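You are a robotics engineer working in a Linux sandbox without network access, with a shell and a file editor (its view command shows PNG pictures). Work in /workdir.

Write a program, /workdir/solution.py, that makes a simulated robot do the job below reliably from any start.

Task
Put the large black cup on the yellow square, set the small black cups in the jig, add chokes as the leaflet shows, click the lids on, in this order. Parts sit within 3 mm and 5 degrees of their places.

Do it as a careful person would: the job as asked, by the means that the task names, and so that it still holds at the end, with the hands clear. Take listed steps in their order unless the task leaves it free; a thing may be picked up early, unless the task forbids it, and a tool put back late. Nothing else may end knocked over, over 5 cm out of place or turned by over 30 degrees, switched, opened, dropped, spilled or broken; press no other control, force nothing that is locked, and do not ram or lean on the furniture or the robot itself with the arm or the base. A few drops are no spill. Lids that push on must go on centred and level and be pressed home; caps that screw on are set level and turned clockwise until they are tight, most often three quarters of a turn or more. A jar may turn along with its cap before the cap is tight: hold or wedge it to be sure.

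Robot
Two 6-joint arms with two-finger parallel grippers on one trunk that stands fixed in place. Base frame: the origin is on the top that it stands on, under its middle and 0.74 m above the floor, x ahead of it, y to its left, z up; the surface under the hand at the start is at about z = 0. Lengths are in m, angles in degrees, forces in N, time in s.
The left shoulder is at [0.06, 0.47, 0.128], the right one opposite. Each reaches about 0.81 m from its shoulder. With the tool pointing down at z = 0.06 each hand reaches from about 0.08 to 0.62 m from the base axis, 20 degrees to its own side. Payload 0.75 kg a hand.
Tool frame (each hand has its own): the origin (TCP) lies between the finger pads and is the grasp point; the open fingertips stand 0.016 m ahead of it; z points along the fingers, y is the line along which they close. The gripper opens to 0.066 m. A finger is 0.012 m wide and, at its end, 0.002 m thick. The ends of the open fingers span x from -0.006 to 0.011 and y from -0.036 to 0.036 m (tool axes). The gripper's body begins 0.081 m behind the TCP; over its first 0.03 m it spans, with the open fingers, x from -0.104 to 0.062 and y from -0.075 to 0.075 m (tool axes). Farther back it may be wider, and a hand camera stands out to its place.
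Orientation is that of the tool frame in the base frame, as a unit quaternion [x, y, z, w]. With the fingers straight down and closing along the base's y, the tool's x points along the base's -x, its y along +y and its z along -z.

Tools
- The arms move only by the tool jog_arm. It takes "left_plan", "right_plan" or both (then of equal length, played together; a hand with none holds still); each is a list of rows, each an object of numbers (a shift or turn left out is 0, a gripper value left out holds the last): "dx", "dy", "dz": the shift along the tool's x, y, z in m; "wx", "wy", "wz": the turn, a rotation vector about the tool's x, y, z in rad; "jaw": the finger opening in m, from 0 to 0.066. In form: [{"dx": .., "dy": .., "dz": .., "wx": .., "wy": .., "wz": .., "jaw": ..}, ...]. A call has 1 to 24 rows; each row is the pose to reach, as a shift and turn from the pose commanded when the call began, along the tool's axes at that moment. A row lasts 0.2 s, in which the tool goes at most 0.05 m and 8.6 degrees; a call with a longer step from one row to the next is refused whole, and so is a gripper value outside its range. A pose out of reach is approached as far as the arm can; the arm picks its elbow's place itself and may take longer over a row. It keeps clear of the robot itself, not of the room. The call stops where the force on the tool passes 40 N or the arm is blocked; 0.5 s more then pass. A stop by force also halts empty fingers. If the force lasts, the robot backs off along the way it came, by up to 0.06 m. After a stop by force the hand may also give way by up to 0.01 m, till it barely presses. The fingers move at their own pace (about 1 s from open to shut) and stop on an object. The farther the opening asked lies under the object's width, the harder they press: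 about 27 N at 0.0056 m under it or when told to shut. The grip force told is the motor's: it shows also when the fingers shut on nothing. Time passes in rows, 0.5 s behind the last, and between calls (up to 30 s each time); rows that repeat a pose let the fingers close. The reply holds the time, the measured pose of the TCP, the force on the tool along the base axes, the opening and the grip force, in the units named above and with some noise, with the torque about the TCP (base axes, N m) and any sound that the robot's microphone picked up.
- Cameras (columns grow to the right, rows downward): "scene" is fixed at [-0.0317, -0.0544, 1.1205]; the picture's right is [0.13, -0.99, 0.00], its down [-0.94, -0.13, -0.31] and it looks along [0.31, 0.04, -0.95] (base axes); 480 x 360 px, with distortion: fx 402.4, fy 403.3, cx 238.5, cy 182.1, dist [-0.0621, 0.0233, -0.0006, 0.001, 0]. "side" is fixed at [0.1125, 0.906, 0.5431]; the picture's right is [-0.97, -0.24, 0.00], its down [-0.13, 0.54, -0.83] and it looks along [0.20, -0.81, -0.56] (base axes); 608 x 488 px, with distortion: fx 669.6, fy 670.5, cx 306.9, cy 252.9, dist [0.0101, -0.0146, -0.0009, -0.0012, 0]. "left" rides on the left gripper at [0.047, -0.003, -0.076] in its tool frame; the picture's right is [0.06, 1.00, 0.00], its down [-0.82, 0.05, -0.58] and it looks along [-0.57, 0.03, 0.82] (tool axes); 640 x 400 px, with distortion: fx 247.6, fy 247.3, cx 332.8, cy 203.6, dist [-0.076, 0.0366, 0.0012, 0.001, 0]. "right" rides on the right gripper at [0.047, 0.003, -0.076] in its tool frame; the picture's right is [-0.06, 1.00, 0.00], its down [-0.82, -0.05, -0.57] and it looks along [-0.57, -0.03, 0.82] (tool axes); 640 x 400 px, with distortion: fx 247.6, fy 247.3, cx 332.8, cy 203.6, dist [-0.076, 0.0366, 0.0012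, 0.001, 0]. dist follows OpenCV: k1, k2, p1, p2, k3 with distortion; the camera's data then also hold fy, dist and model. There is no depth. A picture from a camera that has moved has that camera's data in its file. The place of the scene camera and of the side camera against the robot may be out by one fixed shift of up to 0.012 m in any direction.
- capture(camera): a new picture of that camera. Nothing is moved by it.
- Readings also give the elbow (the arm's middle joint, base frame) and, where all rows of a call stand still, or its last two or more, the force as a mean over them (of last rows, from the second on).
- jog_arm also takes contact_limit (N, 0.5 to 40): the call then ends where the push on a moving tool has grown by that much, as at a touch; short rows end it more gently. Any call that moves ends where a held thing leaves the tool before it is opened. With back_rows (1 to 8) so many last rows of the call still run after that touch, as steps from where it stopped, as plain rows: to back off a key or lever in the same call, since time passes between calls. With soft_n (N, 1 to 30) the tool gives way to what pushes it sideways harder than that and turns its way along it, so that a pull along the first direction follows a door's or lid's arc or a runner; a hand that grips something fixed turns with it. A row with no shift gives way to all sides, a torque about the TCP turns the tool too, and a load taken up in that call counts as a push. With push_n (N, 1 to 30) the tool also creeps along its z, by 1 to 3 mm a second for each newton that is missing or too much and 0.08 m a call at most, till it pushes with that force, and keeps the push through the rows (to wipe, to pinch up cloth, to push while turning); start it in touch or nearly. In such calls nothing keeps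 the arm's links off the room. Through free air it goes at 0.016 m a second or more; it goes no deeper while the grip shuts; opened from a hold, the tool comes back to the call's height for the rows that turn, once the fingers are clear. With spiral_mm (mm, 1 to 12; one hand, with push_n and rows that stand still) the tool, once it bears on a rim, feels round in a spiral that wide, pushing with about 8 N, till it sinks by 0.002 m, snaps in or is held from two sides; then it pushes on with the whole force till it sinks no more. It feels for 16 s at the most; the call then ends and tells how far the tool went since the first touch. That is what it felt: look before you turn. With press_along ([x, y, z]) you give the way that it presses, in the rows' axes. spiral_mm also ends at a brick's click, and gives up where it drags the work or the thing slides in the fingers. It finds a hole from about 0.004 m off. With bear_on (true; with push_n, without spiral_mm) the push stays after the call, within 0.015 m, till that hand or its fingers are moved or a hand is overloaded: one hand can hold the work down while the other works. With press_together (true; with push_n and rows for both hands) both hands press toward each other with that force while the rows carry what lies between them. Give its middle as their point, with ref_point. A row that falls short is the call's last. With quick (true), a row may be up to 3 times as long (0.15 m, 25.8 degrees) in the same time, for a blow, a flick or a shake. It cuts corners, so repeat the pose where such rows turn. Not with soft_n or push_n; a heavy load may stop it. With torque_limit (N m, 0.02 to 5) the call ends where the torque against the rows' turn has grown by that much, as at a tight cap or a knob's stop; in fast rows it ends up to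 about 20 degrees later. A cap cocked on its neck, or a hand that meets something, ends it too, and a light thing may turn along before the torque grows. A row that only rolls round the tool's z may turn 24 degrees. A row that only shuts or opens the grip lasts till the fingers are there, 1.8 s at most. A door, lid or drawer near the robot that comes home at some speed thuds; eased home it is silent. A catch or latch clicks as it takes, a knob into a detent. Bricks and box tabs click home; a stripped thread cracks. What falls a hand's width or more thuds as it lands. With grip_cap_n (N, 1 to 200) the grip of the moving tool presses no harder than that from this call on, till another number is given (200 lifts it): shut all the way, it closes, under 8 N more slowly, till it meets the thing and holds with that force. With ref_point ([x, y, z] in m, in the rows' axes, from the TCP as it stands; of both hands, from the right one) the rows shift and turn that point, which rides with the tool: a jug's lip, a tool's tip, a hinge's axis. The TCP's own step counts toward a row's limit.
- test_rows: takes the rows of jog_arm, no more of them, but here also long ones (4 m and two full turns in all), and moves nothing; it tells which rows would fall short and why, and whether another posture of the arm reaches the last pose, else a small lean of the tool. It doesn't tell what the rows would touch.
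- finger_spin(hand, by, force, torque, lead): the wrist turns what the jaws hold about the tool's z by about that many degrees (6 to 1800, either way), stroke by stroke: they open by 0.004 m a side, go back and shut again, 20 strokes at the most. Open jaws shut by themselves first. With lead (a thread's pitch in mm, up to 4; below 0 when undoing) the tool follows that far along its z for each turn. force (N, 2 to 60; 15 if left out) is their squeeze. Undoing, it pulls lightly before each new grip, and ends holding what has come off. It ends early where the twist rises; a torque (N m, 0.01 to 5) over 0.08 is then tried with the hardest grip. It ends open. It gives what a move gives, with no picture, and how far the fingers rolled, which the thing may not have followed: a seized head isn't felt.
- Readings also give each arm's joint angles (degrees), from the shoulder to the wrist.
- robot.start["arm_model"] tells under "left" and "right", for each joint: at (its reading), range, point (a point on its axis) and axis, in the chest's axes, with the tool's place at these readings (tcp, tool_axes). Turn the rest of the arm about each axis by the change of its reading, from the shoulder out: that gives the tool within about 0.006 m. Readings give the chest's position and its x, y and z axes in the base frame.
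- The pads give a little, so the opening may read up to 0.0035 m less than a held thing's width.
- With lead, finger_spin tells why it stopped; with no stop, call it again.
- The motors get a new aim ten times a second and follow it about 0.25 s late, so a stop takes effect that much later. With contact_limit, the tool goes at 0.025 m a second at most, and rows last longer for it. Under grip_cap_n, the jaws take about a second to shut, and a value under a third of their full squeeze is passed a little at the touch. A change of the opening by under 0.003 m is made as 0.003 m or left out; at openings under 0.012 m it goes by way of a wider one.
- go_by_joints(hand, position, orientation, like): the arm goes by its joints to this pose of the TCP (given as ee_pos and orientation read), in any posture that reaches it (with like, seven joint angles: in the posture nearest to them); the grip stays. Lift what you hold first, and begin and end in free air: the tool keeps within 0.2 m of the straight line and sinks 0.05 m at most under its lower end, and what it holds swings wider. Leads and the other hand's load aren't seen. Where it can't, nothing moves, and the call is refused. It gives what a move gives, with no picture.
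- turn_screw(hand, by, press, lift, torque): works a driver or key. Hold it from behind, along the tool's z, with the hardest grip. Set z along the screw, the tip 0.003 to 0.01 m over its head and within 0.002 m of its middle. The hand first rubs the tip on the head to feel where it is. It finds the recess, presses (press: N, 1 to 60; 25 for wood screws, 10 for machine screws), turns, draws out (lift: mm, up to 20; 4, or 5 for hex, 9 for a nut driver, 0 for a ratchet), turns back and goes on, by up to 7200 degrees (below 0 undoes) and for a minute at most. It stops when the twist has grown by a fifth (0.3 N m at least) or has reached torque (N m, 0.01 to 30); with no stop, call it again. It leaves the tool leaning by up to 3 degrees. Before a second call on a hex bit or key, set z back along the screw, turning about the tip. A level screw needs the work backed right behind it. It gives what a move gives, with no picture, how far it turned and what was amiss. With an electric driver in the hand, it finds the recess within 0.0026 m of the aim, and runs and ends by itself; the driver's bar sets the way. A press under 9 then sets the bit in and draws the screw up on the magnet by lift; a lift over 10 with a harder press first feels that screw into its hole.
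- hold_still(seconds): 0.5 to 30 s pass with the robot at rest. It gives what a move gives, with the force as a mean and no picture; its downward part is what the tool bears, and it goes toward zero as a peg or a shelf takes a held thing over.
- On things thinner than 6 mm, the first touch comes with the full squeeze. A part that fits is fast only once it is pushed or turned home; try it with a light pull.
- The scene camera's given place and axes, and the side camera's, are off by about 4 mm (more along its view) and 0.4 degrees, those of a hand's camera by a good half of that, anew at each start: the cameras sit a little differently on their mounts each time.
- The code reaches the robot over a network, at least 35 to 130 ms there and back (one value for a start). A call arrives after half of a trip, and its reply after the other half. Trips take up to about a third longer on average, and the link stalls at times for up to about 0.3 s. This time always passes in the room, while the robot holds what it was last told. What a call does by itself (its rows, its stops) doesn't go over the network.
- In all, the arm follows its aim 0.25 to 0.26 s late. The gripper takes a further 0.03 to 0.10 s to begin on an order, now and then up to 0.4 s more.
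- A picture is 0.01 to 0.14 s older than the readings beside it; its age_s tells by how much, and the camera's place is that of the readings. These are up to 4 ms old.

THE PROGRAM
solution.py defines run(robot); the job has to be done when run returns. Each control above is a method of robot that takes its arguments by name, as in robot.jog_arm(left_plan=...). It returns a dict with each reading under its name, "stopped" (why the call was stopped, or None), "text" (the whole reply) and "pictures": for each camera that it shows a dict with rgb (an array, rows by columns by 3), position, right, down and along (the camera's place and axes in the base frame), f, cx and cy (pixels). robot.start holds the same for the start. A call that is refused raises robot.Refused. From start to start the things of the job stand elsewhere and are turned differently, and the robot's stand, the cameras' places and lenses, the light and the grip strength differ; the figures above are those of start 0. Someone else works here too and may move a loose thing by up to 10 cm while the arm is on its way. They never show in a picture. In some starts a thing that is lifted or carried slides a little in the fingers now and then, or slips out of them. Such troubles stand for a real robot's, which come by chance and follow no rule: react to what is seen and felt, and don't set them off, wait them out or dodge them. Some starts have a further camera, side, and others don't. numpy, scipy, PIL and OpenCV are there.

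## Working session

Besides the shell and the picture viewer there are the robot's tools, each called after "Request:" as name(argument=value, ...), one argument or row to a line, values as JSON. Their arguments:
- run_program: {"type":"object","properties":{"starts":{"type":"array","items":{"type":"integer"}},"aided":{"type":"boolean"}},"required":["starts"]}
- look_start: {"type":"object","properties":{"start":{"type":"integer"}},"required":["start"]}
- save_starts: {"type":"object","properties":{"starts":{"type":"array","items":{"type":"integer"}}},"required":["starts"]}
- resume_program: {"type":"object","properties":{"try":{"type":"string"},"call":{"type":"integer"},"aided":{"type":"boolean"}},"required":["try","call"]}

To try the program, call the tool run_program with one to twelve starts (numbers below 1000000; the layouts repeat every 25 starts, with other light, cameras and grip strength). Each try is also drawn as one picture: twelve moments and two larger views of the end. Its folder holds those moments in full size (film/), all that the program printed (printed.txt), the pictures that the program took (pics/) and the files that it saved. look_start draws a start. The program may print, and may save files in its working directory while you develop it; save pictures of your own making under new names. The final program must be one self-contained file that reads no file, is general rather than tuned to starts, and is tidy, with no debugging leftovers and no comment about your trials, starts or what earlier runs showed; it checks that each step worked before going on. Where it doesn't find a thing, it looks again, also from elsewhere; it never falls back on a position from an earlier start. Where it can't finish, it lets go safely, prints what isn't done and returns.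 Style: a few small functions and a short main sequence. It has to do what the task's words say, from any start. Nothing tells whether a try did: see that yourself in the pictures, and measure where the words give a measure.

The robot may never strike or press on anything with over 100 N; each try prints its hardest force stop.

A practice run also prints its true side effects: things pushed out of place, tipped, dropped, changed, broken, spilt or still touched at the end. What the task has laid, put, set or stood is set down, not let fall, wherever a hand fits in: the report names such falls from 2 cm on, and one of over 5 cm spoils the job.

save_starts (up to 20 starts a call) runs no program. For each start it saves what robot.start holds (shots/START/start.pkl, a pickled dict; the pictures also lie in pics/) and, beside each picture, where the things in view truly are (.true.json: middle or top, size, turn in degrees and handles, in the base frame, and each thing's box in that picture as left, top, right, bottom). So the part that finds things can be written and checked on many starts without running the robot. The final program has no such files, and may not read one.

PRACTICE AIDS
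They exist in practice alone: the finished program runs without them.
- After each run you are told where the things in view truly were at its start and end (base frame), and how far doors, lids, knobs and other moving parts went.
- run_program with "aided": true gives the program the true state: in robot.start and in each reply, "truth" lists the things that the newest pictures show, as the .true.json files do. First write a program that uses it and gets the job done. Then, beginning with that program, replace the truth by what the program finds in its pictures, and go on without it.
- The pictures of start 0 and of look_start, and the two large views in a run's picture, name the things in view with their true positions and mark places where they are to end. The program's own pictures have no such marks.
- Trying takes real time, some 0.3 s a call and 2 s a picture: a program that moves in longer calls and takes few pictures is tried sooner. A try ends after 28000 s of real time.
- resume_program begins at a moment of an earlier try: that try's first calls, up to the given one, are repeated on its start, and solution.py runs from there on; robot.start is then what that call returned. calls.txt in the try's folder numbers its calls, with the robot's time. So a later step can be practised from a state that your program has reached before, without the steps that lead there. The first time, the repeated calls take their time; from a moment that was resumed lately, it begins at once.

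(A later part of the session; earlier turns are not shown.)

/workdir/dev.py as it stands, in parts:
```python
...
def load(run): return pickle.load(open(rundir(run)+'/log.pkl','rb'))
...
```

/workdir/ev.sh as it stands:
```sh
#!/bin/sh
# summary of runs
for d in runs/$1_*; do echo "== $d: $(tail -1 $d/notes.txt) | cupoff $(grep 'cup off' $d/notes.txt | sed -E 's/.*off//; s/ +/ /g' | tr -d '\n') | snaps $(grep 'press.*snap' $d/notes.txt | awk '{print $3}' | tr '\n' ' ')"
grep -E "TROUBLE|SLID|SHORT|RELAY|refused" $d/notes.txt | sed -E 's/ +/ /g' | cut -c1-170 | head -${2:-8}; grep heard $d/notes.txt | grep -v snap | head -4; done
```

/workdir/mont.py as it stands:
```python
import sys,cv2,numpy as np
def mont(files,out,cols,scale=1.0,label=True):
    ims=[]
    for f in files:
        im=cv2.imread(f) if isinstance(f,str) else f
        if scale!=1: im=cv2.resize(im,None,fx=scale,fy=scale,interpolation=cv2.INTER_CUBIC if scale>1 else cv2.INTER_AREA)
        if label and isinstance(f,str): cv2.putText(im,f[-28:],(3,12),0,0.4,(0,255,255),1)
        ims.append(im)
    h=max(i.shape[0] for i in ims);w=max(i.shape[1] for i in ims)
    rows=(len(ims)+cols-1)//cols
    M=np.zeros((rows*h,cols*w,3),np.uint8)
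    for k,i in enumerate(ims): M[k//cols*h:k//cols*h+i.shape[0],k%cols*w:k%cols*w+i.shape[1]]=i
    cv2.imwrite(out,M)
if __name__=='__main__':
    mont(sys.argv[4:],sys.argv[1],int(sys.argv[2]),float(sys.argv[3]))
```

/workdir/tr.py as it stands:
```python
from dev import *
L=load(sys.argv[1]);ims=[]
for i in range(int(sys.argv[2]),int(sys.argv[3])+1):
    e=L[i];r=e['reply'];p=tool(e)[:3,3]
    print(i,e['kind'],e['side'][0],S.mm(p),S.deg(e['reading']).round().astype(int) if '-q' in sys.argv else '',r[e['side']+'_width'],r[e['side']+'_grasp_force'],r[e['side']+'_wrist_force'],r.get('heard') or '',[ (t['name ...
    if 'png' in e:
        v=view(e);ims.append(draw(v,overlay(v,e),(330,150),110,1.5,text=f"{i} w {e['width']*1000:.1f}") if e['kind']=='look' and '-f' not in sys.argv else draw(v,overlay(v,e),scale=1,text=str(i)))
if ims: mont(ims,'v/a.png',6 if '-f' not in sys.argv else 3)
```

Request:
run_program(
  starts=[50,51,52,53,54,55,56,57,58,59,60,61],
  aided=true,
)

```text
start 50: the program ran to its end; ended at 628 s after 446 calls; force stops 0; side effects: none; picture: runs/027_start50/film.png
truly, at the start (base frame, m): large black cup middle [0.419, -0.251, 0.063], turned 44.0 degrees; yellow square top [0.396, -0.38, 0.0], turned -90.0 degrees; small black cup middle [0.308, 0.164, 0.018], turned 111.0 degrees; red choke middle [0.213, 0.456, 0.011], turned 98.0 degrees; small black cup middle [0.137, 0.255, 0.018], turned -170.0 degrees; blue choke middle [0.464, 0.246, 0.011], turned -92.0 degrees; small black cup middle [0.134, -0.121, 0.018], turned -160.0 degrees; yellow choke middle [0.18, 0.104, 0.011], turned -144.0 degrees; small black cup middle [0.342, 0.341, 0.018], turned -46.0 degrees; green choke middle [0.035, 0.112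, 0.011], turned 83.0 degrees; cream lid middle [0.168, -0.246, 0.012], turned -180.0 degrees; cream lid middle [0.452, -0.056, 0.012], turned -148.0 degrees; cream lid middle [0.251, -0.445, 0.012], turned 66.0 degrees; cream lid middle [0.262, -0.356, 0.012], turned -32.0 degrees; leaflet middle [0.62, 0.116, 0.133], turned -91.0 degrees
truly, at the end (base frame, m): large black cup middle [0.395, -0.38, 0.063], turned 27.0 degrees; yellow square top [0.396, -0.38, 0.0], turned -90.0 degrees; small black cup middle [0.341, -0.005, 0.026], turned 102.0 degrees; red choke middle [0.34, -0.004, 0.023], turned 149.0 degrees; small black cup middle [0.25, -0.095, 0.026], turned -169.0 degrees; blue choke middle [0.342, -0.095, 0.023], turned -127.0 degrees; small black cup middle [0.341, -0.095, 0.026], turned 174.0 degrees; yellow choke middle [0.251, -0.004, 0.023], turned -144.0 degrees; small black cup middle [0.251, -0.005, 0.026], turned -91.0 degrees; green choke middle [0.251, -0.095, 0.023], turned 77.0 degrees; cream lid middle [0.341, -0.005, 0.05], turned 173.0 degrees; cream lid middle [0.25, -0.095, 0.05], turned -130.0 degrees; cream lid middle [0.251, -0.005, 0.05], turned 156.0 degrees; cream lid middle [0.341, -0.095, 0.05], turned -24.0 degrees; masking tape middle [0.606, -0.47, 0.013], turned -90.0 degrees
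Done.

start 51: the program ran to its end; ended at 787 s after 564 calls; force stops 0; side effects: none; picture: runs/027_start51/film.png
truly, at the start (base frame, m): large black cup middle [0.628, -0.064, 0.063], turned 157.0 degrees; yellow square top [0.396, -0.28, 0.0], turned -90.0 degrees; small black cup middle [0.403, 0.372, 0.018], turned 80.0 degrees; red choke middle [0.237, 0.315, 0.011], turned -50.0 degrees; small black cup middle [0.091, 0.302, 0.018], turned 121.0 degrees; blue choke middle [0.445, 0.243, 0.011], turned -106.0 degrees; small black cup middle [0.321, 0.581, 0.018], turned -115.0 degrees; yellow choke middle [0.251, 0.218, 0.011], turned -138.0 degrees; small black cup middle [0.151, 0.162, 0.018], turned 90.0 degrees; green choke middle [0.243, 0.41, 0.011], turned -125.0 degrees; cream lid middle [0.359, -0.4, 0.012], turned -96.0 degrees; cream lid middle [0.122, 0.031, 0.012], turned 141.0 degrees; cream lid middle [0.191, -0.199, 0.012], turned 174.0 degrees; cream lid middle [0.367, -0.145, 0.012], turned -21.0 degrees; leaflet middle [0.599, 0.33, 0.133], turned -89.0 degrees; masking tape middle [0.606, -0.37, 0.013], turned -90.0 degrees
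truly, at the end (base frame, m): large black cup middle [0.396, -0.28, 0.063], turned 150.0 degrees; yellow square top [0.396, -0.28, 0.0], turned -90.0 degrees; small black cup middle [0.341, 0.005, 0.026], turned 36.0 degrees; red choke middle [0.342, 0.094, 0.023], turned -66.0 degrees; small black cup middle [0.251, 0.095, 0.026], turned 168.0 degrees; blue choke middle [0.341, 0.005, 0.023], turned -133.0 degrees; small black cup middle [0.341, 0.095, 0.026], turned 168.0 degrees; yellow choke middle [0.251, 0.096, 0.023], turned -149.0 degrees; small black cup middle [0.252, 0.005, 0.026], turned 96.0 degrees; green choke middle [0.252, 0.006, 0.023], turned -175.0 degrees; cream lid middle [0.252, 0.005, 0.05], turned -25.0 degrees; cream lid middle [0.341, 0.095, 0.05], turned 124.0 degrees; cream lid middle [0.251, 0.095, 0.05], turned -178.0 degrees; cream lid middle [0.341, 0.005, 0.05], turned 69.0 degrees; leaflet middle [0.599, 0.33, 0.133], turned -89.0 degrees; masking tape middle [0.606, -0.37, 0.013], turned -90.0 degrees
Done.

start 52: the program ran to its end; ended at 651 s after 483 calls; force stops 0; side effects: none; picture: runs/027_start52/film.png
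truly, at the start (base frame, m): large black cup middle [0.536, -0.105, 0.063], turned 41.0 degrees; yellow square top [0.396, -0.33, 0.0], turned -90.0 degrees; small black cup middle [0.346, 0.264, 0.018], turned 95.0 degrees; red choke middle [0.444, 0.458, 0.011], turned 81.0 degrees; small black cup middle [0.083, 0.194, 0.018], turned -61.0 degrees; blue choke middle [0.349, 0.336, 0.011], turned 21.0 degrees; small black cup middle [0.193, 0.254, 0.018], turned 95.0 degrees; yellow choke middle [0.266, 0.331, 0.011], turned -119.0 degrees; small black cup middle [0.448, 0.152, 0.018], turned 81.0 degrees; green choke middle [0.116, 0.08, 0.011], turned 114.0 degrees; cream lid middle [0.139, -0.208, 0.012], turned 162.0 degrees; cream lid middle [0.162, -0.117, 0.012], turned 126.0 degrees; cream lid middle [0.265, -0.423, 0.012], turned 101.0 degrees; cream lid middle [0.325, -0.166, 0.012], turned -154.0 degrees; leaflet middle [0.608, 0.281, 0.133], turned -93.0 degrees
truly, at the end (base frame, m): large black cup middle [0.396, -0.33, 0.063], turned -18.0 degrees; yellow square top [0.396, -0.33, 0.0], turned -90.0 degrees; small black cup middle [0.341, 0.044, 0.026], turned 74.0 degrees; red choke middle [0.341, 0.045, 0.023], turned 12.0 degrees; small black cup middle [0.251, -0.044, 0.026], turned -43.0 degrees; blue choke middle [0.341, -0.045, 0.023], turned -17.0 degrees; small black cup middle [0.341, -0.045, 0.026], turned 92.0 degrees; yellow choke middle [0.25, 0.044, 0.023], turned -150.0 degrees; small black cup middle [0.251, 0.045, 0.026], turned 55.0 degrees; green choke middle [0.252, -0.043, 0.023], turned 101.0 degrees; cream lid middle [0.341, 0.044, 0.05], turned 151.0 degrees; cream lid middle [0.251, 0.045, 0.05], turned 122.0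 degrees; cream lid middle [0.251, -0.044, 0.05], turned -174.0 degrees; cream lid middle [0.341, -0.045, 0.05], turned -146.0 degrees; leaflet middle [0.608, 0.281, 0.133], turned -93.0 degrees; masking tape middle [0.606, -0.42, 0.013], turned -90.0 degrees
Done.

start 53: the program ran to its end; ended at 780 s after 542 calls; force stops 0; side effects: none; picture: runs/027_start53/film.png
truly, at the start (base frame, m): large black cup middle [0.636, -0.009, 0.063], turned 175.0 degrees; yellow square top [0.396, -0.23, 0.0], turned -90.0 degrees; small black cup middle [0.444, 0.242, 0.018], turned 34.0 degrees; red choke middle [0.287, 0.417, 0.011], turned -163.0 degrees; small black cup middle [0.225, 0.273, 0.018], turned -61.0 degrees; blue choke middle [0.443, 0.376, 0.011], turned 173.0 degrees; small black cup middle [0.341, 0.28, 0.018], turned -100.0 degrees; yellow choke middle [0.156, 0.614, 0.011], turned -121.0 degrees; small black cup middle [0.059, 0.199, 0.018], turned -136.0 degrees; green choke middle [0.406, 0.562, 0.011], turned 109.0 degrees; cream lid middle [0.508, -0.145, 0.012], turned -144.0 degrees; cream lid middle [0.403, -0.084, 0.012], turned -136.0 degrees; cream lid middle [0.28, -0.152, 0.012], turned 125.0 degrees; cream lid middle [0.148, -0.196, 0.012], turned 130.0 degrees; leaflet middle [0.61, 0.366, 0.133], turned -89.0 degrees; masking tape middle [0.606, -0.32, 0.013], turned -90.0 degrees
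truly, at the end (base frame, m): large black cup middle [0.395, -0.231, 0.063], turned 100.0 degrees; yellow square top [0.396, -0.23, 0.0], turned -90.0 degrees; small black cup middle [0.251, 0.145, 0.026], turned 15.0 degrees; red choke middle [0.342, 0.145, 0.023], turned 160.0 degrees; small black cup middle [0.251, 0.055, 0.026], turned -78.0 degrees; blue choke middle [0.342, 0.054, 0.023], turned 131.0 degrees; small black cup middle [0.34, 0.145, 0.026], turned -115.0 degrees; small black cup middle [0.341, 0.055, 0.026], turned -105.0 degrees; green choke middle [0.251, 0.054, 0.023], turned 29.0 degrees; cream lid middle [0.341, 0.055, 0.05], turned 170.0 degrees; cream lid middle [0.251, 0.145, 0.05], turned -137.0 degrees; cream lid middle [0.34, 0.145, 0.05], turned 162.0 degrees; cream lid middle [0.251, 0.055, 0.05], turned 128.0 degrees; leaflet middle [0.61, 0.366, 0.133], turned -89.0 degrees; masking tape middle [0.606, -0.32, 0.013], turned -90.0 degrees
Trouble: the small cup is not where it was
Done.

start 54: the program ran to its end; ended at 734 s after 528 calls; force stops 0; side effects: none; picture: runs/027_start54/film.png
truly, at the start (base frame, m): large black cup middle [0.508, -0.082, 0.063], turned 27.0 degrees; yellow square top [0.396, -0.33, 0.0], turned -90.0 degrees; small black cup middle [0.286, 0.205, 0.018], turned -164.0 degrees; red choke middle [0.151, 0.251, 0.011], turned 84.0 degrees; small black cup middle [0.131, -0.044, 0.018], turned -64.0 degrees; blue choke middle [0.399, 0.388, 0.011], turned -3.0 degrees; small black cup middle [0.243, 0.287, 0.018], turned -105.0 degrees; yellow choke middle [0.458, 0.302, 0.011], turned -92.0 degrees; small black cup middle [0.255, 0.458, 0.018], turned -160.0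 degrees; green choke middle [0.334, 0.528, 0.011], turned 124.0 degrees; cream lid middle [0.178, -0.381, 0.012], turned 13.0 degrees; cream lid middle [0.214, -0.211, 0.012], turned 134.0 degrees; cream lid middle [0.306, -0.19, 0.012], turned 63.0 degrees; cream lid middle [0.291, -0.295, 0.012], turned 0.0 degrees; leaflet middle [0.605, 0.243, 0.133], turned -86.0 degrees
truly, at the end (base frame, m): large black cup middle [0.396, -0.329, 0.063], turned -36.0 degrees; yellow square top [0.396, -0.33, 0.0], turned -90.0 degrees; small black cup middle [0.341, 0.044, 0.026], turned -171.0 degrees; red choke middle [0.341, 0.044, 0.023], turned 96.0 degrees; small black cup middle [0.341, -0.045, 0.026], turned -88.0 degrees; blue choke middle [0.342, -0.045, 0.023], turned -47.0 degrees; small black cup middle [0.251, -0.044, 0.026], turned -128.0 degrees; yellow choke middle [0.251, 0.045, 0.023], turned -174.0 degrees; small black cup middle [0.251, 0.044, 0.026], turned 138.0 degrees; green choke middle [0.25, -0.043, 0.023], turned 44.0 degrees; cream lid middle [0.341, -0.045, 0.05], turned -55.0 degrees; cream lid middle [0.341, 0.044, 0.05], turned 136.0 degrees; cream lid middle [0.251, 0.044, 0.05], turned 83.0 degrees; cream lid middle [0.251, -0.044, 0.05], turned -18.0 degrees; masking tape middle [0.606, -0.42, 0.013], turned -90.0 degrees; leaflet middle [0.605, 0.243, 0.133], turned -86.0 degrees
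Trouble: the small cup is not where it was
Trouble: the left arm stopped short: stopped in row 4 (left hand): the held thing left the tool; the commanded pose is now the measured one
Done.

start 55: the program ran to its end; ended at 813 s after 584 calls; force stops 0; side effects: none; picture: runs/027_start55/film.png
truly, at the start (base frame, m): large black cup middle [0.577, -0.092, 0.063], turned 96.0 degrees; yellow square top [0.396, -0.33, 0.0], turned -90.0 degrees; small black cup middle [0.025, 0.247, 0.018], turned -46.0 degrees; red choke middle [0.336, 0.317, 0.011], turned -41.0 degrees; small black cup middle [0.15, -0.005, 0.018], turned 79.0 degrees; blue choke middle [0.394, 0.414, 0.011], turned 100.0 degrees; small black cup middle [0.312, 0.195, 0.018], turned -89.0 degrees; yellow choke middle [0.311, 0.472, 0.011], turned -178.0 degrees; small black cup middle [0.43, 0.174, 0.018], turned -30.0 degrees; green choke middle [0.105, 0.141, 0.011], turned -94.0 degrees; cream lid middle [0.225, -0.183, 0.012], turned -80.0 degrees; cream lid middle [0.305, -0.169, 0.012], turned 4.0 degrees; cream lid middle [0.129, -0.192, 0.012], turned -161.0 degrees; cream lid middle [0.488, -0.227, 0.012], turned 151.0 degrees; leaflet middle [0.607, 0.255, 0.133], turned -83.0 degrees
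truly, at the end (base frame, m): large black cup middle [0.397, -0.33, 0.063], turned 65.0 degrees; yellow square top [0.396, -0.33, 0.0], turned -90.0 degrees; small black cup middle [0.341, 0.044, 0.026], turned -6.0 degrees; red choke middle [0.341, 0.044, 0.023], turned -71.0 degrees; small black cup middle [0.342, -0.045, 0.026], turned 56.0 degrees; blue choke middle [0.341, -0.045, 0.023], turned 46.0 degrees; small black cup middle [0.251, 0.046, 0.026], turned -107.0 degrees; yellow choke middle [0.251, 0.046, 0.023], turned 115.0 degrees; small black cup middle [0.251, -0.044, 0.026], turned -61.0 degrees; green choke middle [0.251, -0.045, 0.023], turned -82.0 degrees; cream lid middle [0.341, 0.044, 0.05], turned -79.0 degrees; cream lid middle [0.251, 0.046, 0.05], turned 22.0 degrees; cream lid middle [0.342, -0.045, 0.05], turned 179.0 degrees; cream lid middle [0.251, -0.044, 0.05], turned -174.0 degrees; masking tape middle [0.606, -0.42, 0.013], turned -90.0 degrees; leaflet middle [0.607, 0.255, 0.133], turned -83.0 degrees
Trouble: the yellow choke is not where it was
Trouble: the yellow choke is not where it was
Done.

start 56: the program ran to its end; ended at 662 s after 483 calls; force stops 0; side effects: none; picture: runs/027_start56/film.png
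truly, at the start (base frame, m): large black cup middle [0.466, -0.152, 0.063], turned -142.0 degrees; yellow square top [0.396, -0.43, 0.0], turned -90.0 degrees; small black cup middle [0.133, -0.026, 0.018], turned -113.0 degrees; red choke middle [0.324, 0.046, 0.011], turned -91.0 degrees; small black cup middle [0.337, 0.13, 0.018], turned -139.0 degrees; blue choke middle [0.079, -0.14, 0.011], turned 66.0 degrees; small black cup middle [0.391, 0.353, 0.018], turned 101.0 degrees; yellow choke middle [0.451, 0.097, 0.011], turned 38.0 degrees; small black cup middle [0.172, 0.098, 0.018], turned -2.0 degrees; green choke middle [0.157, 0.267, 0.011], turned 127.0 degrees; cream lid middle [0.225, -0.457, 0.012], turned 49.0 degrees; cream lid middle [0.345, -0.287, 0.012], turned -98.0 degrees; cream lid middle [0.142, -0.297, 0.012], turned 173.0 degrees; cream lid middle [0.483, -0.301, 0.012], turned -60.0 degrees; leaflet middle [0.61, 0.181, 0.133], turned -87.0 degrees; masking tape middle [0.606, -0.52, 0.013], turned -90.0 degrees
truly, at the end (base frame, m): large black cup middle [0.395, -0.43, 0.063], turned -162.0 degrees; yellow square top [0.396, -0.43, 0.0], turned -90.0 degrees; small black cup middle [0.341, -0.145, 0.026], turned -114.0 degrees; red choke middle [0.34, -0.056, 0.023], turned -99.0 degrees; small black cup middle [0.341, -0.055, 0.026], turned -151.0 degrees; blue choke middle [0.341, -0.146, 0.023], turned 30.0 degrees; small black cup middle [0.251, -0.055, 0.026], turned 49.0 degrees; yellow choke middle [0.251, -0.057, 0.023], turned 8.0 degrees; small black cup middle [0.251, -0.145, 0.026], turned -21.0 degrees; green choke middle [0.251, -0.143, 0.023], turned 91.0 degrees; cream lid middle [0.341, -0.145, 0.05],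 turned 138.0 degrees; cream lid middle [0.251, -0.145, 0.05], turned -101.0 degrees; cream lid middle [0.251, -0.055, 0.05], turned 172.0 degrees; cream lid middle [0.341, -0.055, 0.05], turned -26.0 degrees; masking tape middle [0.606, -0.52, 0.013], turned -90.0 degrees; leaflet middle [0.61, 0.181, 0.133], turned -87.0 degrees
Done.

start 57: the program ran to its end; ended at 939 s after 687 calls; force stops 0; side effects: none; picture: runs/027_start57/film.png
truly, at the start (base frame, m): large black cup middle [0.519, -0.081, 0.063], turned 61.0 degrees; yellow square top [0.396, -0.28, 0.0], turned -90.0 degrees; small black cup middle [0.216, 0.328, 0.018], turned -30.0 degrees; red choke middle [0.314, 0.254, 0.011], turned -86.0 degrees; small black cup middle [0.42, 0.258, 0.018], turned 33.0 degrees; blue choke middle [0.114, 0.283, 0.011], turned 101.0 degrees; small black cup middle [0.305, 0.34, 0.018], turned -103.0 degrees; yellow choke middle [0.435, 0.399, 0.011], turned -19.0 degrees; small black cup middle [0.213, -0.12, 0.018], turned -76.0 degrees; green choke middle [0.429, 0.079, 0.011], turned 63.0 degrees; cream lid middle [0.126, 0.03, 0.012], turned -93.0 degrees; cream lid middle [0.168, -0.304, 0.012], turned -10.0 degrees; cream lid middle [0.265, -0.337, 0.012], turned -179.0 degrees; cream lid middle [0.317, -0.123, 0.012], turned 149.0 degrees; masking tape middle [0.606, -0.37, 0.013], turned -90.0 degrees; leaflet middle [0.606, 0.335, 0.133], turned -96.0 degrees
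truly, at the end (base frame, m): large black cup middle [0.395, -0.28, 0.063], turned 107.0 degrees; yellow square top [0.396, -0.28, 0.0], turned -90.0 degrees; small black cup middle [0.251, 0.004, 0.026], turned -54.0 degrees; red choke middle [0.341, 0.096, 0.023], turned -98.0 degrees; small black cup middle [0.341, 0.005, 0.026], turned 5.0 degrees; blue choke middle [0.342, 0.004, 0.023], turned 143.0 degrees; small black cup middle [0.341, 0.095, 0.026], turned -130.0 degrees; yellow choke middle [0.251, 0.093, 0.023], turned -74.0 degrees; small black cup middle [0.251, 0.094, 0.026], turned -71.0 degrees; green choke middle [0.251, 0.006, 0.023], turned 43.0 degrees; cream lid middle [0.341, 0.095, 0.05], turned -35.0 degrees; cream lid middle [0.341, 0.005, 0.05], turned 7.0 degrees; cream lid middle [0.251, 0.004, 0.05], turned 171.0 degrees; cream lid middle [0.251, 0.094, 0.05], turned 167.0 degrees; leaflet middle [0.606, 0.335, 0.133], turned -96.0 degrees; masking tape middle [0.606, -0.37, 0.013], turned -90.0 degrees
Trouble: the large cup is not where it was
Done.

start 58: the program ran to its end; ended at 642 s after 476 calls; force stops 0; side effects: none; picture: runs/027_start58/film.png
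truly, at the start (base frame, m): large black cup middle [0.606, -0.11, 0.063], turned -110.0 degrees; yellow square top [0.396, -0.33, 0.0], turned -90.0 degrees; small black cup middle [0.376, 0.373, 0.018], turned 68.0 degrees; red choke middle [0.414, 0.232, 0.011], turned -94.0 degrees; small black cup middle [0.127, 0.212, 0.018], turned 82.0 degrees; blue choke middle [0.232, 0.172, 0.011], turned -161.0 degrees; small black cup middle [0.33, 0.18, 0.018], turned -78.0 degrees; yellow choke middle [0.293, 0.281, 0.011], turned -118.0 degrees; small black cup middle [0.077, 0.118, 0.018], turned 8.0 degrees; green choke middle [0.246, 0.532, 0.011], turned 9.0 degrees; cream lid middle [0.251, -0.171, 0.012], turned 44.0 degrees; cream lid middle [0.422, 0.159, 0.012], turned 77.0 degrees; cream lid middle [0.209, -0.287, 0.012], turned 18.0 degrees; cream lid middle [0.366, -0.152, 0.012], turned 101.0 degrees; leaflet middle [0.571, 0.23, 0.133], turned -89.0 degrees
truly, at the end (base frame, m): large black cup middle [0.396, -0.33, 0.063], turned -133.0 degrees; yellow square top [0.396, -0.33, 0.0], turned -90.0 degrees; small black cup middle [0.251, -0.045, 0.026], turned 18.0 degrees; red choke middle [0.34, 0.045, 0.023], turned -101.0 degrees; small black cup middle [0.341, 0.045, 0.026], turned 101.0 degrees; blue choke middle [0.34, -0.044, 0.023], turned -164.0 degrees; small black cup middle [0.251, 0.045, 0.026], turned -97.0 degrees; yellow choke middle [0.251, 0.045, 0.023], turned -144.0 degrees; small black cup middle [0.341, -0.045, 0.026], turned -24.0 degrees; green choke middle [0.251, -0.045, 0.023], turned -112.0 degrees; cream lid middle [0.341, -0.045, 0.05], turned 43.0 degrees; cream lid middle [0.251, 0.045, 0.05], turned 53.0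 degrees; cream lid middle [0.341, 0.045, 0.05], turned 28.0 degrees; cream lid middle [0.251, -0.045, 0.05], turned 121.0 degrees; masking tape middle [0.606, -0.42, 0.013], turned -90.0 degrees; leaflet middle [0.571, 0.23, 0.133], turned -89.0 degrees
Done.

start 59: the program ran to its end; ended at 627 s after 481 calls; force stops 0; side effects: none; picture: runs/027_start59/film.png
truly, at the start (base frame, m): large black cup middle [0.488, -0.08, 0.063], turned -178.0 degrees; yellow square top [0.396, -0.33, 0.0], turned -90.0 degrees; small black cup middle [0.15, 0.359, 0.018], turned 134.0 degrees; red choke middle [0.059, 0.139, 0.011], turned -33.0 degrees; small black cup middle [0.316, 0.162, 0.018], turned -1.0 degrees; blue choke middle [0.428, 0.181, 0.011], turned -47.0 degrees; small black cup middle [0.269, 0.423, 0.018], turned 121.0 degrees; yellow choke middle [0.242, 0.332, 0.011], turned -8.0 degrees; small black cup middle [0.403, 0.311, 0.018], turned 143.0 degrees; green choke middle [0.29, 0.235, 0.011], turned 163.0 degrees; cream lid middle [0.16, -0.162, 0.012], turned 143.0 degrees; cream lid middle [0.28, -0.171, 0.012], turned 17.0 degrees; cream lid middle [0.247, -0.358, 0.012], turned 169.0 degrees; cream lid middle [0.437, -0.205, 0.012], turned 33.0 degrees; leaflet middle [0.588, 0.222, 0.133], turned -92.0 degrees; masking tape middle [0.606, -0.42, 0.013], turned -90.0 degrees
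truly, at the end (base frame, m): large black cup middle [0.395, -0.33, 0.063], turned 140.0 degrees; yellow square top [0.396, -0.33, 0.0], turned -90.0 degrees; small black cup middle [0.251, 0.044, 0.026], turned 104.0 degrees; red choke middle [0.341, 0.045, 0.023], turned -13.0 degrees; small black cup middle [0.341, 0.044, 0.026], turned -5.0 degrees; blue choke middle [0.341, -0.044, 0.023], turned -71.0 degrees; small black cup middle [0.341, -0.044, 0.026], turned 73.0 degrees; yellow choke middle [0.252, 0.045, 0.023], turned -37.0 degrees; small black cup middle [0.251, -0.044, 0.026], turned 100.0 degrees; green choke middle [0.251, -0.043, 0.023], turned 139.0 degrees; cream lid middle [0.251, 0.044, 0.05], turned 139.0 degrees; cream lid middle [0.341, 0.044, 0.05], turned 25.0 degrees; cream lid middle [0.341, -0.044, 0.05], turned 165.0 degrees; cream lid middle [0.251, -0.044, 0.05], turned 64.0 degrees; masking tape middle [0.606, -0.42, 0.013], turned -90.0 degrees; leaflet middle [0.588, 0.222, 0.133], turned -92.0 degrees
Done.

start 60: the program ran to its end; ended at 686 s after 502 calls; force stops 0; side effects: none; picture: runs/027_start60/film.png
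truly, at the start (base frame, m): large black cup middle [0.55, -0.139, 0.063], turned -174.0 degrees; yellow square top [0.396, -0.33, 0.0], turned -90.0 degrees; small black cup middle [0.277, 0.431, 0.018], turned -162.0 degrees; red choke middle [0.281, 0.183, 0.011], turned -176.0 degrees; small black cup middle [0.169, 0.374, 0.018], turned -85.0 degrees; blue choke middle [0.323, 0.335, 0.011], turned -119.0 degrees; small black cup middle [0.03, 0.158, 0.018], turned -20.0 degrees; yellow choke middle [0.391, 0.19, 0.011], turned 102.0 degrees; small black cup middle [0.401, 0.371, 0.018], turned 101.0 degrees; green choke middle [0.233, 0.25, 0.011], turned -14.0 degrees; cream lid middle [0.231, -0.187, 0.012], turned -88.0 degrees; cream lid middle [0.411, -0.185, 0.012], turned 148.0 degrees; cream lid middle [0.324, -0.159, 0.012], turned -27.0 degrees; cream lid middle [0.207, -0.37, 0.012], turned -136.0 degrees; leaflet middle [0.568, 0.255, 0.133], turned -86.0 degrees; masking tape middle [0.606, -0.42, 0.013], turned -90.0 degrees
truly, at the end (base frame, m): large black cup middle [0.398, -0.33, 0.063], turned 127.0 degrees; yellow square top [0.396, -0.33, 0.0], turned -90.0 degrees; small black cup middle [0.341, -0.045, 0.026], turned 147.0 degrees; red choke middle [0.341, 0.045, 0.023], turned 179.0 degrees; small black cup middle [0.251, 0.044, 0.026], turned -97.0 degrees; blue choke middle [0.341, -0.046, 0.023], turned -153.0 degrees; small black cup middle [0.341, 0.045, 0.026], turned 4.0 degrees; yellow choke middle [0.251, 0.045, 0.023], turned 75.0 degrees; small black cup middle [0.251, -0.045, 0.026], turned 47.0 degrees; green choke middle [0.251, -0.043, 0.023], turned -31.0 degrees; cream lid middle [0.341, 0.045, 0.05], turned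 -85.0 degrees; cream lid middle [0.341, -0.045, 0.05], turned 165.0 degrees; cream lid middle [0.251, 0.044, 0.05], turned -7.0 degrees; cream lid middle [0.251, -0.045, 0.05], turned -134.0 degrees; leaflet middle [0.568, 0.255, 0.133], turned -86.0 degrees; masking tape middle [0.606, -0.42, 0.013], turned -90.0 degrees
Done.

start 61: the program ran to its end; ended at 674 s after 508 calls; force stops 0; side effects: none; picture: runs/027_start61/film.png
truly, at the start (base frame, m): large black cup middle [0.489, -0.028, 0.063], turned -95.0 degrees; yellow square top [0.396, -0.33, 0.0], turned -90.0 degrees; small black cup middle [0.198, 0.194, 0.018], turned -110.0 degrees; red choke middle [0.106, 0.098, 0.011], turned 156.0 degrees; small black cup middle [0.387, 0.518, 0.018], turned 174.0 degrees; blue choke middle [0.439, 0.35, 0.011], turned 165.0 degrees; small black cup middle [0.255, 0.291, 0.018], turned -135.0 degrees; yellow choke middle [0.435, 0.121, 0.011], turned -22.0 degrees; small black cup middle [0.317, 0.198, 0.018], turned -15.0 degrees; green choke middle [0.109, 0.21, 0.011], turned 169.0 degrees; cream lid middle [0.23, -0.352, 0.012], turned 39.0 degrees; cream lid middle [0.374, -0.211, 0.012], turned 43.0 degrees; cream lid middle [0.074, -0.167, 0.012], turned -83.0 degrees; cream lid middle [0.12, -0.018, 0.012], turned 3.0 degrees; leaflet middle [0.591, 0.282, 0.133], turned -91.0 degrees; masking tape middle [0.606, -0.42, 0.013], turned -90.0 degrees
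truly, at the end (base frame, m): large black cup middle [0.397, -0.331, 0.063], turned -145.0 degrees; small black cup middle [0.252, -0.045, 0.026], turned -115.0 degrees; red choke middle [0.342, 0.045, 0.023], turned -177.0 degrees; small black cup middle [0.251, 0.045, 0.026], turned 101.0 degrees; blue choke middle [0.341, -0.045, 0.023], turned 123.0 degrees; small black cup middle [0.341, 0.046, 0.026], turned -151.0 degrees; yellow choke middle [0.25, 0.045, 0.023], turned -57.0 degrees; small black cup middle [0.341, -0.046, 0.026], turned -30.0 degrees; green choke middle [0.252, -0.045, 0.023], turned -179.0 degrees; cream lid middle [0.341, -0.046, 0.05], turned 31.0 degrees; cream lid middle [0.252, -0.045, 0.05], turned 54.0 degrees; cream lid middle [0.251, 0.045, 0.05], turned -100.0 degrees; cream lid middle [0.341, 0.046, 0.05], turned 0.0 degrees; leaflet middle [0.591, 0.282, 0.133], turned -91.0 degrees; masking tape middle [0.606, -0.42, 0.013], turned -90.0 degrees
Done.
```

```bash
cd /workdir; ./ev.sh 027 8 | cut -c1-230; python t37.py 027; grep -n "yellow choke" runs/027_start53/notes.txt | cut -c1-200
```

```text
== runs/027_start50: [443] cpu 28 clock 625.8 | cupoff  [ -21.8 -129.3] [0.5 0.6] [0.7 0.7] | snaps 18 18 18 18 
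[264] grip red choke [335.4 -2.9 52.6] 0.82 kept 0.49 SLID [ 0.1 -0.1 2.8] [0. 0.7] | vs truth [-4.7 2.3 1.6] tilt 1
== runs/027_start51: [561] cpu 33 clock 783.4 | cupoff  [-234.7 -216.8] [-6.1 -5.1] [-5.3 -0.8] [1.9 1.2] [ 4. -0.1] [0.6 0. ] [ 0.9 -0. ] | snaps 18 18 18 15 
== runs/027_start52: [480] cpu 28 clock 648.5 | cupoff  [-140.7 -224.8] [-0. -1.5] [0.1 0.1] [0.2 0.1] | snaps 18 21 18 18 
== runs/027_start53: [537] cpu 34 clock 776.3 | cupoff  [-242.4 -222.8] [-1.7 5.1] [-2.3 -0.8] [1.4 0.6] [1.5 1. ] | snaps 18 15 18 18 
[158] TROUBLE the small cup is not where it was
[474] MOVE lid RELAY right cost 1.0 tilt 0 [ 36. 60. 39. 0. 80. -30.] [82. 42. 73. -0. 65. 45.]
== runs/027_start54: [521] cpu 33 clock 730.7 | cupoff  [-111.4 -248.2] [-0.7 -0.6] [-0.9 -0.8] | snaps 21 21 15 15 
[107] TROUBLE the small cup is not where it was
[320] SHORT stopped in row 4 (left hand): the held thing left the tool; the commanded pose is now the measured one []
[320] TROUBLE the left arm stopped short: stopped in row 4 (left hand): the held thing left the tool; the commanded pose is now the measured one
== runs/027_start55: [577] cpu 33 clock 810.1 | cupoff  [-182.5 -238.8] [-2. -2.3] [1.2 2.5] [-2.6 -3.7] [-1.1 -1.7] [-0.6 -0.1] [-0.5 0.1] | snaps 18 18 18 15 
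[373] TROUBLE the yellow choke is not where it was
[378] TROUBLE the yellow choke is not where it was
== runs/027_start56: [480] cpu 28 clock 660.5 | cupoff  [ -70.1 -277.7] [-3.4 0.6] [1. 0.3] [1.1 0.2] | snaps 18 18 15 15 
[295] grip red choke [335.8 -54.7 76.3] 0.77 kept 0.51 SLID [-0.5 -2. 2.9] [-1.6 0.7] | vs truth [-2.1 0.7 -0.7] tilt 0
== runs/027_start57: [682] cpu 36 clock 936.2 | cupoff  [-124.7 -197.9] [-1.4 -0.9] [ 2.1 -0.3] [31.2 63.4] [-1.5 -4.1] [3.1 1.9] [-2.3 -2. ] [-1.5 -1.5] [-1.1 -2. ] [-0.2 1.5] [-0.1 1.6] [ 0.6 -0.5] [ 0.9 -0.6] | snaps 18 18 18 1
[102] TROUBLE the large cup is not where it was
== runs/027_start58: [473] cpu 28 clock 639.7 | cupoff  [-214. -218.5] [-2.1 -0.7] [0.3 0.1] [0.5 0. ] | snaps 18 21 18 21 
[114] grip small cup [335.2 -49.3 50.8] 0.87 kept 0.47 SLID [-0.5 -1.5 2.6] [0.2 0.1] | vs truth [-2.7 -3.4 0.8] tilt 0
== runs/027_start59: [478] cpu 28 clock 624.3 | cupoff  [ -94.7 -248.8] [-2.5 -2.5] [ 0.6 -0.1] [0.9 0.3] | snaps 18 18 18 21 
== runs/027_start60: [499] cpu 29 clock 682.9 | cupoff  [-151.5 -192.3] [-3.7 -1.3] [-1.9 -0.8] [-1.4 -0.6] [-1.2 -0.4] | snaps 24 21 18 18 
== runs/027_start61: [505] cpu 30 clock 671.2 | cupoff  [ -94.8 -300.5] [ 1.4 -2.2] [ 2. -0.9] [-0.2 0. ] [-0.1 0.3] | snaps 18 21 21 18 
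[231] grip small cup [254.5 42.4 49.9] 0.89 kept 0.57 SLID [-0.2 -0.2 -1.1] [-0.1 0.1] | vs truth [ 4.5 -2.5 -0.1] tilt 1
[411] grip lid [256.8 41.7 71.2] 0.96 kept 0.06 SLID [ 0. 0. -5.8] [ 1.3 -0. ] | vs truth [ 4.7 -2.5 1.7] tilt 0
[478] grip lid [256.1 -47.5 71.5] 0.99 kept 0.28 SLID [ 0.1 0.1 -3.8] [ 0.5 -0.3] | vs truth [ 4. -1.6 2. ] tilt 0
027_start50 []  
027_start51 []  
027_start52 []  
027_start53 []  moved
027_start54 [] OUT moved
027_start55 []  movedmoved
027_start56 []  
027_start57 []  moved
027_start58 []  
027_start59 []  
027_start60 []  
027_start61 ['lid#13.1 -7.7', 'lid#15.1 -4.5']  
large cup 38 [-1.7 -1.7 -1.6  0.2  0.9  1.4]
small cup 147 [-1.9 -1.7 -0.8  0.1  1.   2.1]
choke 145 [-2.4 -1.8 -0.9  0.   1.   3.3]
lid 98 [-7.7 -4.6 -1.4 -0.2  1.   3.1]
28:[35] noticed yellow choke 1.0 [155.8 622.3]
261:[310] MOVE yellow choke yellow left cost 0.1 tilt 0 [ 57.  -7. 140.  -0.  47.  29.] [-59.  23.  96.  -0.  60.   0.]
262:[313]   locate yellow choke [157.9 614.6  -0.2] 0.92 | vs truth [ 1.9  0.6 -0.2] tilt 0
263:[315]   locate yellow choke [157.6 614.4  -0.5] 0.89 | vs truth [ 1.6  0.4 -0.5] tilt 0
264:[317]   locate yellow choke [157.7 614.7  -0.5] 0.75 | vs truth [ 1.7  0.7 -0.5] tilt 0
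267:[322]   first yellow choke [157.8 614.7  -1.1] 0.80 [0.7 0.6 0.3] in tool [ 3.4  0.2 26. ] | vs truth [ 1.8  0.8 -1.1] tilt 0
268:[326]   grip yellow choke [253.6 147.9  72.5] 0.77 kept 0.82  [-0.3 -0.4  0.3] [-0.9  1.5] | vs truth [ 2.7  1.8 -1.5] tilt 1
271:[328]   grip yellow choke [253.5 147.2  53.5] 0.79 kept 0.80  [-0.2 -0.4  0.3] [-0.2  0.2] | vs truth [ 3.3  1.5 -1.5] tilt 2
284:[340]   grip yellow choke [254.3 147.   35.6] 0.78 kept 0.78  [-0.1 -0.2 -0.1] [-0.5  0.7] | vs truth [ 3.2  1.  -1.4] tilt 0
287:[344]   seated yellow choke [255.2 145.9   7.1] 0.67 [ 1.2 -1.1 -5. ] [-0.6 -0.5] | vs truth [ 4.1 -0.  -4.9] tilt 0
```

```bash
cd /workdir; python - <<'E'
from dev import *
L=load('runs/027_start53')
for i,e in enumerate(L):
    t=[t for t in e.get('truth') or [] if t['name']=='yellow choke']
    if t and i>338: print(i,e['kind'],t[0]['centre'],t[0].get('tilt'))
E
echo; awk -F'[][]' '$2>=300 && $2<=360' runs/027_start54/notes.txt | grep -v step | cut -c1-210; python tr.py runs/027_start54 314 328 | cut -c1-200
```

```text
340 look [0.251, 0.146, 0.048] 0
344 look [0.251, 0.146, 0.023] 0
346 look [0.251, 0.146, 0.023] 0
348 look [0.251, 0.146, 0.023] 0
350 look [0.251, 0.146, 0.023] 0
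352 look [0.251, 0.146, 0.023] 0
355 look [0.251, 0.146, 0.023] 0
357 look [0.251, 0.146, 0.023] 0
367 look [0.251, 0.146, 0.023] 0
371 look [0.251, 0.146, 0.023] 0
373 look [0.251, 0.146, 0.023] 0
375 look [0.251, 0.146, 0.023] 0
377 look [0.251, 0.146, 0.023] 0
381 look [0.251, 0.146, 0.023] 0
384 look [0.251, 0.146, 0.023] 0
386 look [0.251, 0.146, 0.023] 0
395 look [0.251, 0.145, 0.023] 1
403 look [0.25, 0.146, 0.023] 0
405 look [0.25, 0.146, 0.023] 0
407 look [0.25, 0.146, 0.023] 0
409 look [0.25, 0.146, 0.023] 0
414 look [0.25, 0.146, 0.023] 0
417 look [0.25, 0.146, 0.023] 0
419 look [0.25, 0.146, 0.023] 0
431 look [0.25, 0.146, 0.023] 0
438 look [0.25, 0.146, 0.023] 0
443 look [0.25, 0.146, 0.023] 0
445 look [0.25, 0.146, 0.023] 0
447 look [0.25, 0.146, 0.023] 0
449 look [0.25, 0.146, 0.023] 0
452 look [0.25, 0.146, 0.023] 0
454 look [0.25, 0.146, 0.023] 0
466 look [0.25, 0.146, 0.023] 0
474 look [0.25, 0.146, 0.023] 0
476 look [0.25, 0.146, 0.023] 0
478 look [0.25, 0.146, 0.023] 0
480 look [0.25, 0.146, 0.023] 0
482 look [0.25, 0.146, 0.023] 0
486 look [0.25, 0.146, 0.023] 0
488 look [0.25, 0.146, 0.023] 0
503 look [0.25, 0.146, 0.023] 0
505 look [0.25, 0.146, 0.023] 0
507 look [0.25, 0.146, 0.023] 0
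509 look [0.25, 0.146, 0.023] 0
512 look [0.25, 0.146, 0.023] 0
514 look [0.25, 0.146, 0.023] 0
523 look [0.25, 0.146, 0.023] 0
531 look [0.25, 0.146, 0.023] 0
535 look [0.25, 0.146, 0.023] 0

[307]   grip blue choke [343.  -44.5  37.2] 0.65 kept 0.65  [ 0.3 -0.  -0.3] [0.2 0.7] | vs truth [ 2.  -0.5 -0.8] tilt 0
[307]   down [0.1 0.6 1.3] [ 0. -0.]
[311]   jig 87 [ 0.1 -0.3  0.4]
[311]   seated blue choke [342.7 -43.7  11.2] 0.50 [ 0.   0.8 -1.7] [-0.  -0.1] | vs truth [ 1.7  0.3 -0.8] tilt 0
[311] MOVE yellow choke yellow left cost 0.2 tilt 8 [-24.  30.  93.   3.  49. -18.] [-66.  33.  81.  -0.  58.   0.]
[313]   locate yellow choke [457.6 302.7  -0.6] 0.97 | vs truth [-0.4  0.7 -0.6] tilt 0
[315]   locate yellow choke [457.6 302.6  -0.4] 0.97 | vs truth [-0.4  0.6 -0.4] tilt 0
[317]   locate yellow choke [457.8 302.6  -0.7] 0.78 | vs truth [-0.2  0.6 -0.7] tilt 0
[317]   pre0 [ 0.3 -0.6 -0.8]
[317]   pre [ 0.3 -0.6 -0.8]
[319]   first yellow choke [458.3 302.5  -1.7] 0.75 [ 1.9 -1.4  0.8] in tool [ 3.3 -0.4 27.4] | vs truth [ 1.4  1.4 -1.7] tilt 0
[320] SHORT stopped in row 4 (left hand): the held thing left the tool; the commanded pose is now the measured one []
[320] TROUBLE the left arm stopped short: stopped in row 4 (left hand): the held thing left the tool; the commanded pose is now the measured one
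[325] noticed yellow choke 0.98 [456.4 301.5]
[325] MOVE yellow choke yellow left cost 0.3 tilt 8 [-26.  32.  91.   8.  52. -52.] [-66.  33.  81.  -0.  58.   0.]
[327]   locate yellow choke [456.4 301.9  -0.6] 0.95 | vs truth [ 0.4  0.9 -0.6] tilt 0
[329]   locate yellow choke [456.7 302.1  -0.6] 0.88 | vs truth [ 0.7  1.1 -0.6] tilt 0
[331]   locate yellow choke [456.8 302.2  -0.7] 0.81 | vs truth [ 0.8  1.2 -0.7] tilt 0
[331]   pre0 [-1.   0.6 -0.9]
[332]   pre [-0.4  0.6  0.5]
[334]   first yellow choke [456.9 302.3  -0.9] 0.80 [0.3 0.3 0.2] in tool [ 5.5 -0.6 26.5] | vs truth [ 0.9  1.3 -0.9] tilt 0
[338]   grip yellow choke [251.7  46.2  73.9] 0.86 kept 0.86  [-0.3 -0.3  0.2] [-0.5  1.2] | vs truth [ 0.8  0.2 -1.1] tilt 0
[338]   jig 121 [-0.2  0.  -0. ]
[338]   line up [-0.2  1.  38.4]
[340]   grip yellow choke [252.5  44.8  54.1] 0.90 kept 0.88  [-0.1 -0.2 -0. ] [-0.4  0.8] | vs truth [ 1.4  0.1 -0.9] tilt 1
[340]   jig 147 [-0.2  0.1  0.1]
[340]   line up [ 0.7 -0.5 18.5]
[349]   grip yellow choke [252.1  45.4  35.8] 0.80 kept 0.78  [ 0.2 -0.2 -0.3] [-0.3  0.6] | vs truth [ 1.1 -0.7 -1.2] tilt 0
[349]   down [-0.1  0.2  0.3] [-0.1  0.3]
[353]   jig 195 [-0.3  0.2 -0. ]
[353]   seated yellow choke [253.1  43.7   6.3] 0.59 [ 1.2 -1.6 -6.1] [-0.   0.1] | vs truth [ 2.1 -2.2 -5.7] tilt 0
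[353] MOVE red choke red left cost 0.0 tilt 0 [-67.   4. 130.  -0.  46.   0.] [-56.  47.  58.  -0.  75.  -0.]
[355]   locate red choke [150.9 251.2  -1. ] 0.94 | vs truth [-0.1  0.2 -1. ] tilt 0
[357]   locate red choke [150.7 251.3  -1.3] 0.92 | vs truth [-0.3  0.3 -1.3] tilt 0
[359]   locate red choke [150.7 251.   -1.5] 0.78 | vs truth [-0.3 -0.  -1.5] tilt 0
[359]   pre0 [ 0.8  0.5 -0.1]
[359]   pre [ 0.8  0.5 -0.1]
314 jog l [459.7 302.   53.4]  0.066 0.1 [1.7, 0.3, 3.1]  []
315 look l [459.7 302.   53.4]  0.066 0.1 [1.7, 0.3, 3.1]  [('yellow ', [0.458, 0.302, 0.011], 0)]
316 jog l [459.1 301.8  27.6]  0.066 0.1 [1.3, -0.5, 3.6]  []
317 look l [459.1 301.8  27.6]  0.066 0.1 [1.3, -0.5, 3.6]  [('yellow ', [0.458, 0.302, 0.011], 0)]
318 jog l [457.8 302.8  25.8]  0.042 32.8 [0.0, 1.6, 4.8]  []
319 look l [457.8 302.8  25.8]  0.042 32.8 [0.0, 1.6, 4.8]  [('yellow ', [0.457, 0.301, 0.011], 0)]
320 jog l [457.1 303.4  46.1]  0.0 25.6 [-1.7, 1.1, -0.7]  []
321 jog l [458.1 303.2  46.2]  0.066 0.2 [1.4, -0.6, 0.0]  []
322 jog l [458.3 303.7  45.4]  0.066 0.1 [2.2, -0.5, 3.5]  []
323 jog l [455.6 305.2  86.4]  0.066 0.0 [-1.4, 0.5, -5.5]  []
324 jog l [451.7 313.  144.6]  0.066 0.1 [-8.5, 3.5, -2.2]  []
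325 look l [451.7 313.  144.6]  0.066 0.1 [-8.5, 3.5, -2.2]  [('yellow ', [0.456, 0.301, 0.011], 0)]
326 jog l [457.9 301.3 100.8]  0.066 0.1 [1.8, 0.3, 3.0]  []
327 look l [457.9 301.3 100.8]  0.066 0.1 [1.8, 0.3, 3.0]  [('yellow ', [0.456, 0.301, 0.011], 0)]
328 jog l [458.6 302.2  54.3]  0.066 0.1 [0.2, -1.3, 2.8]  []
```

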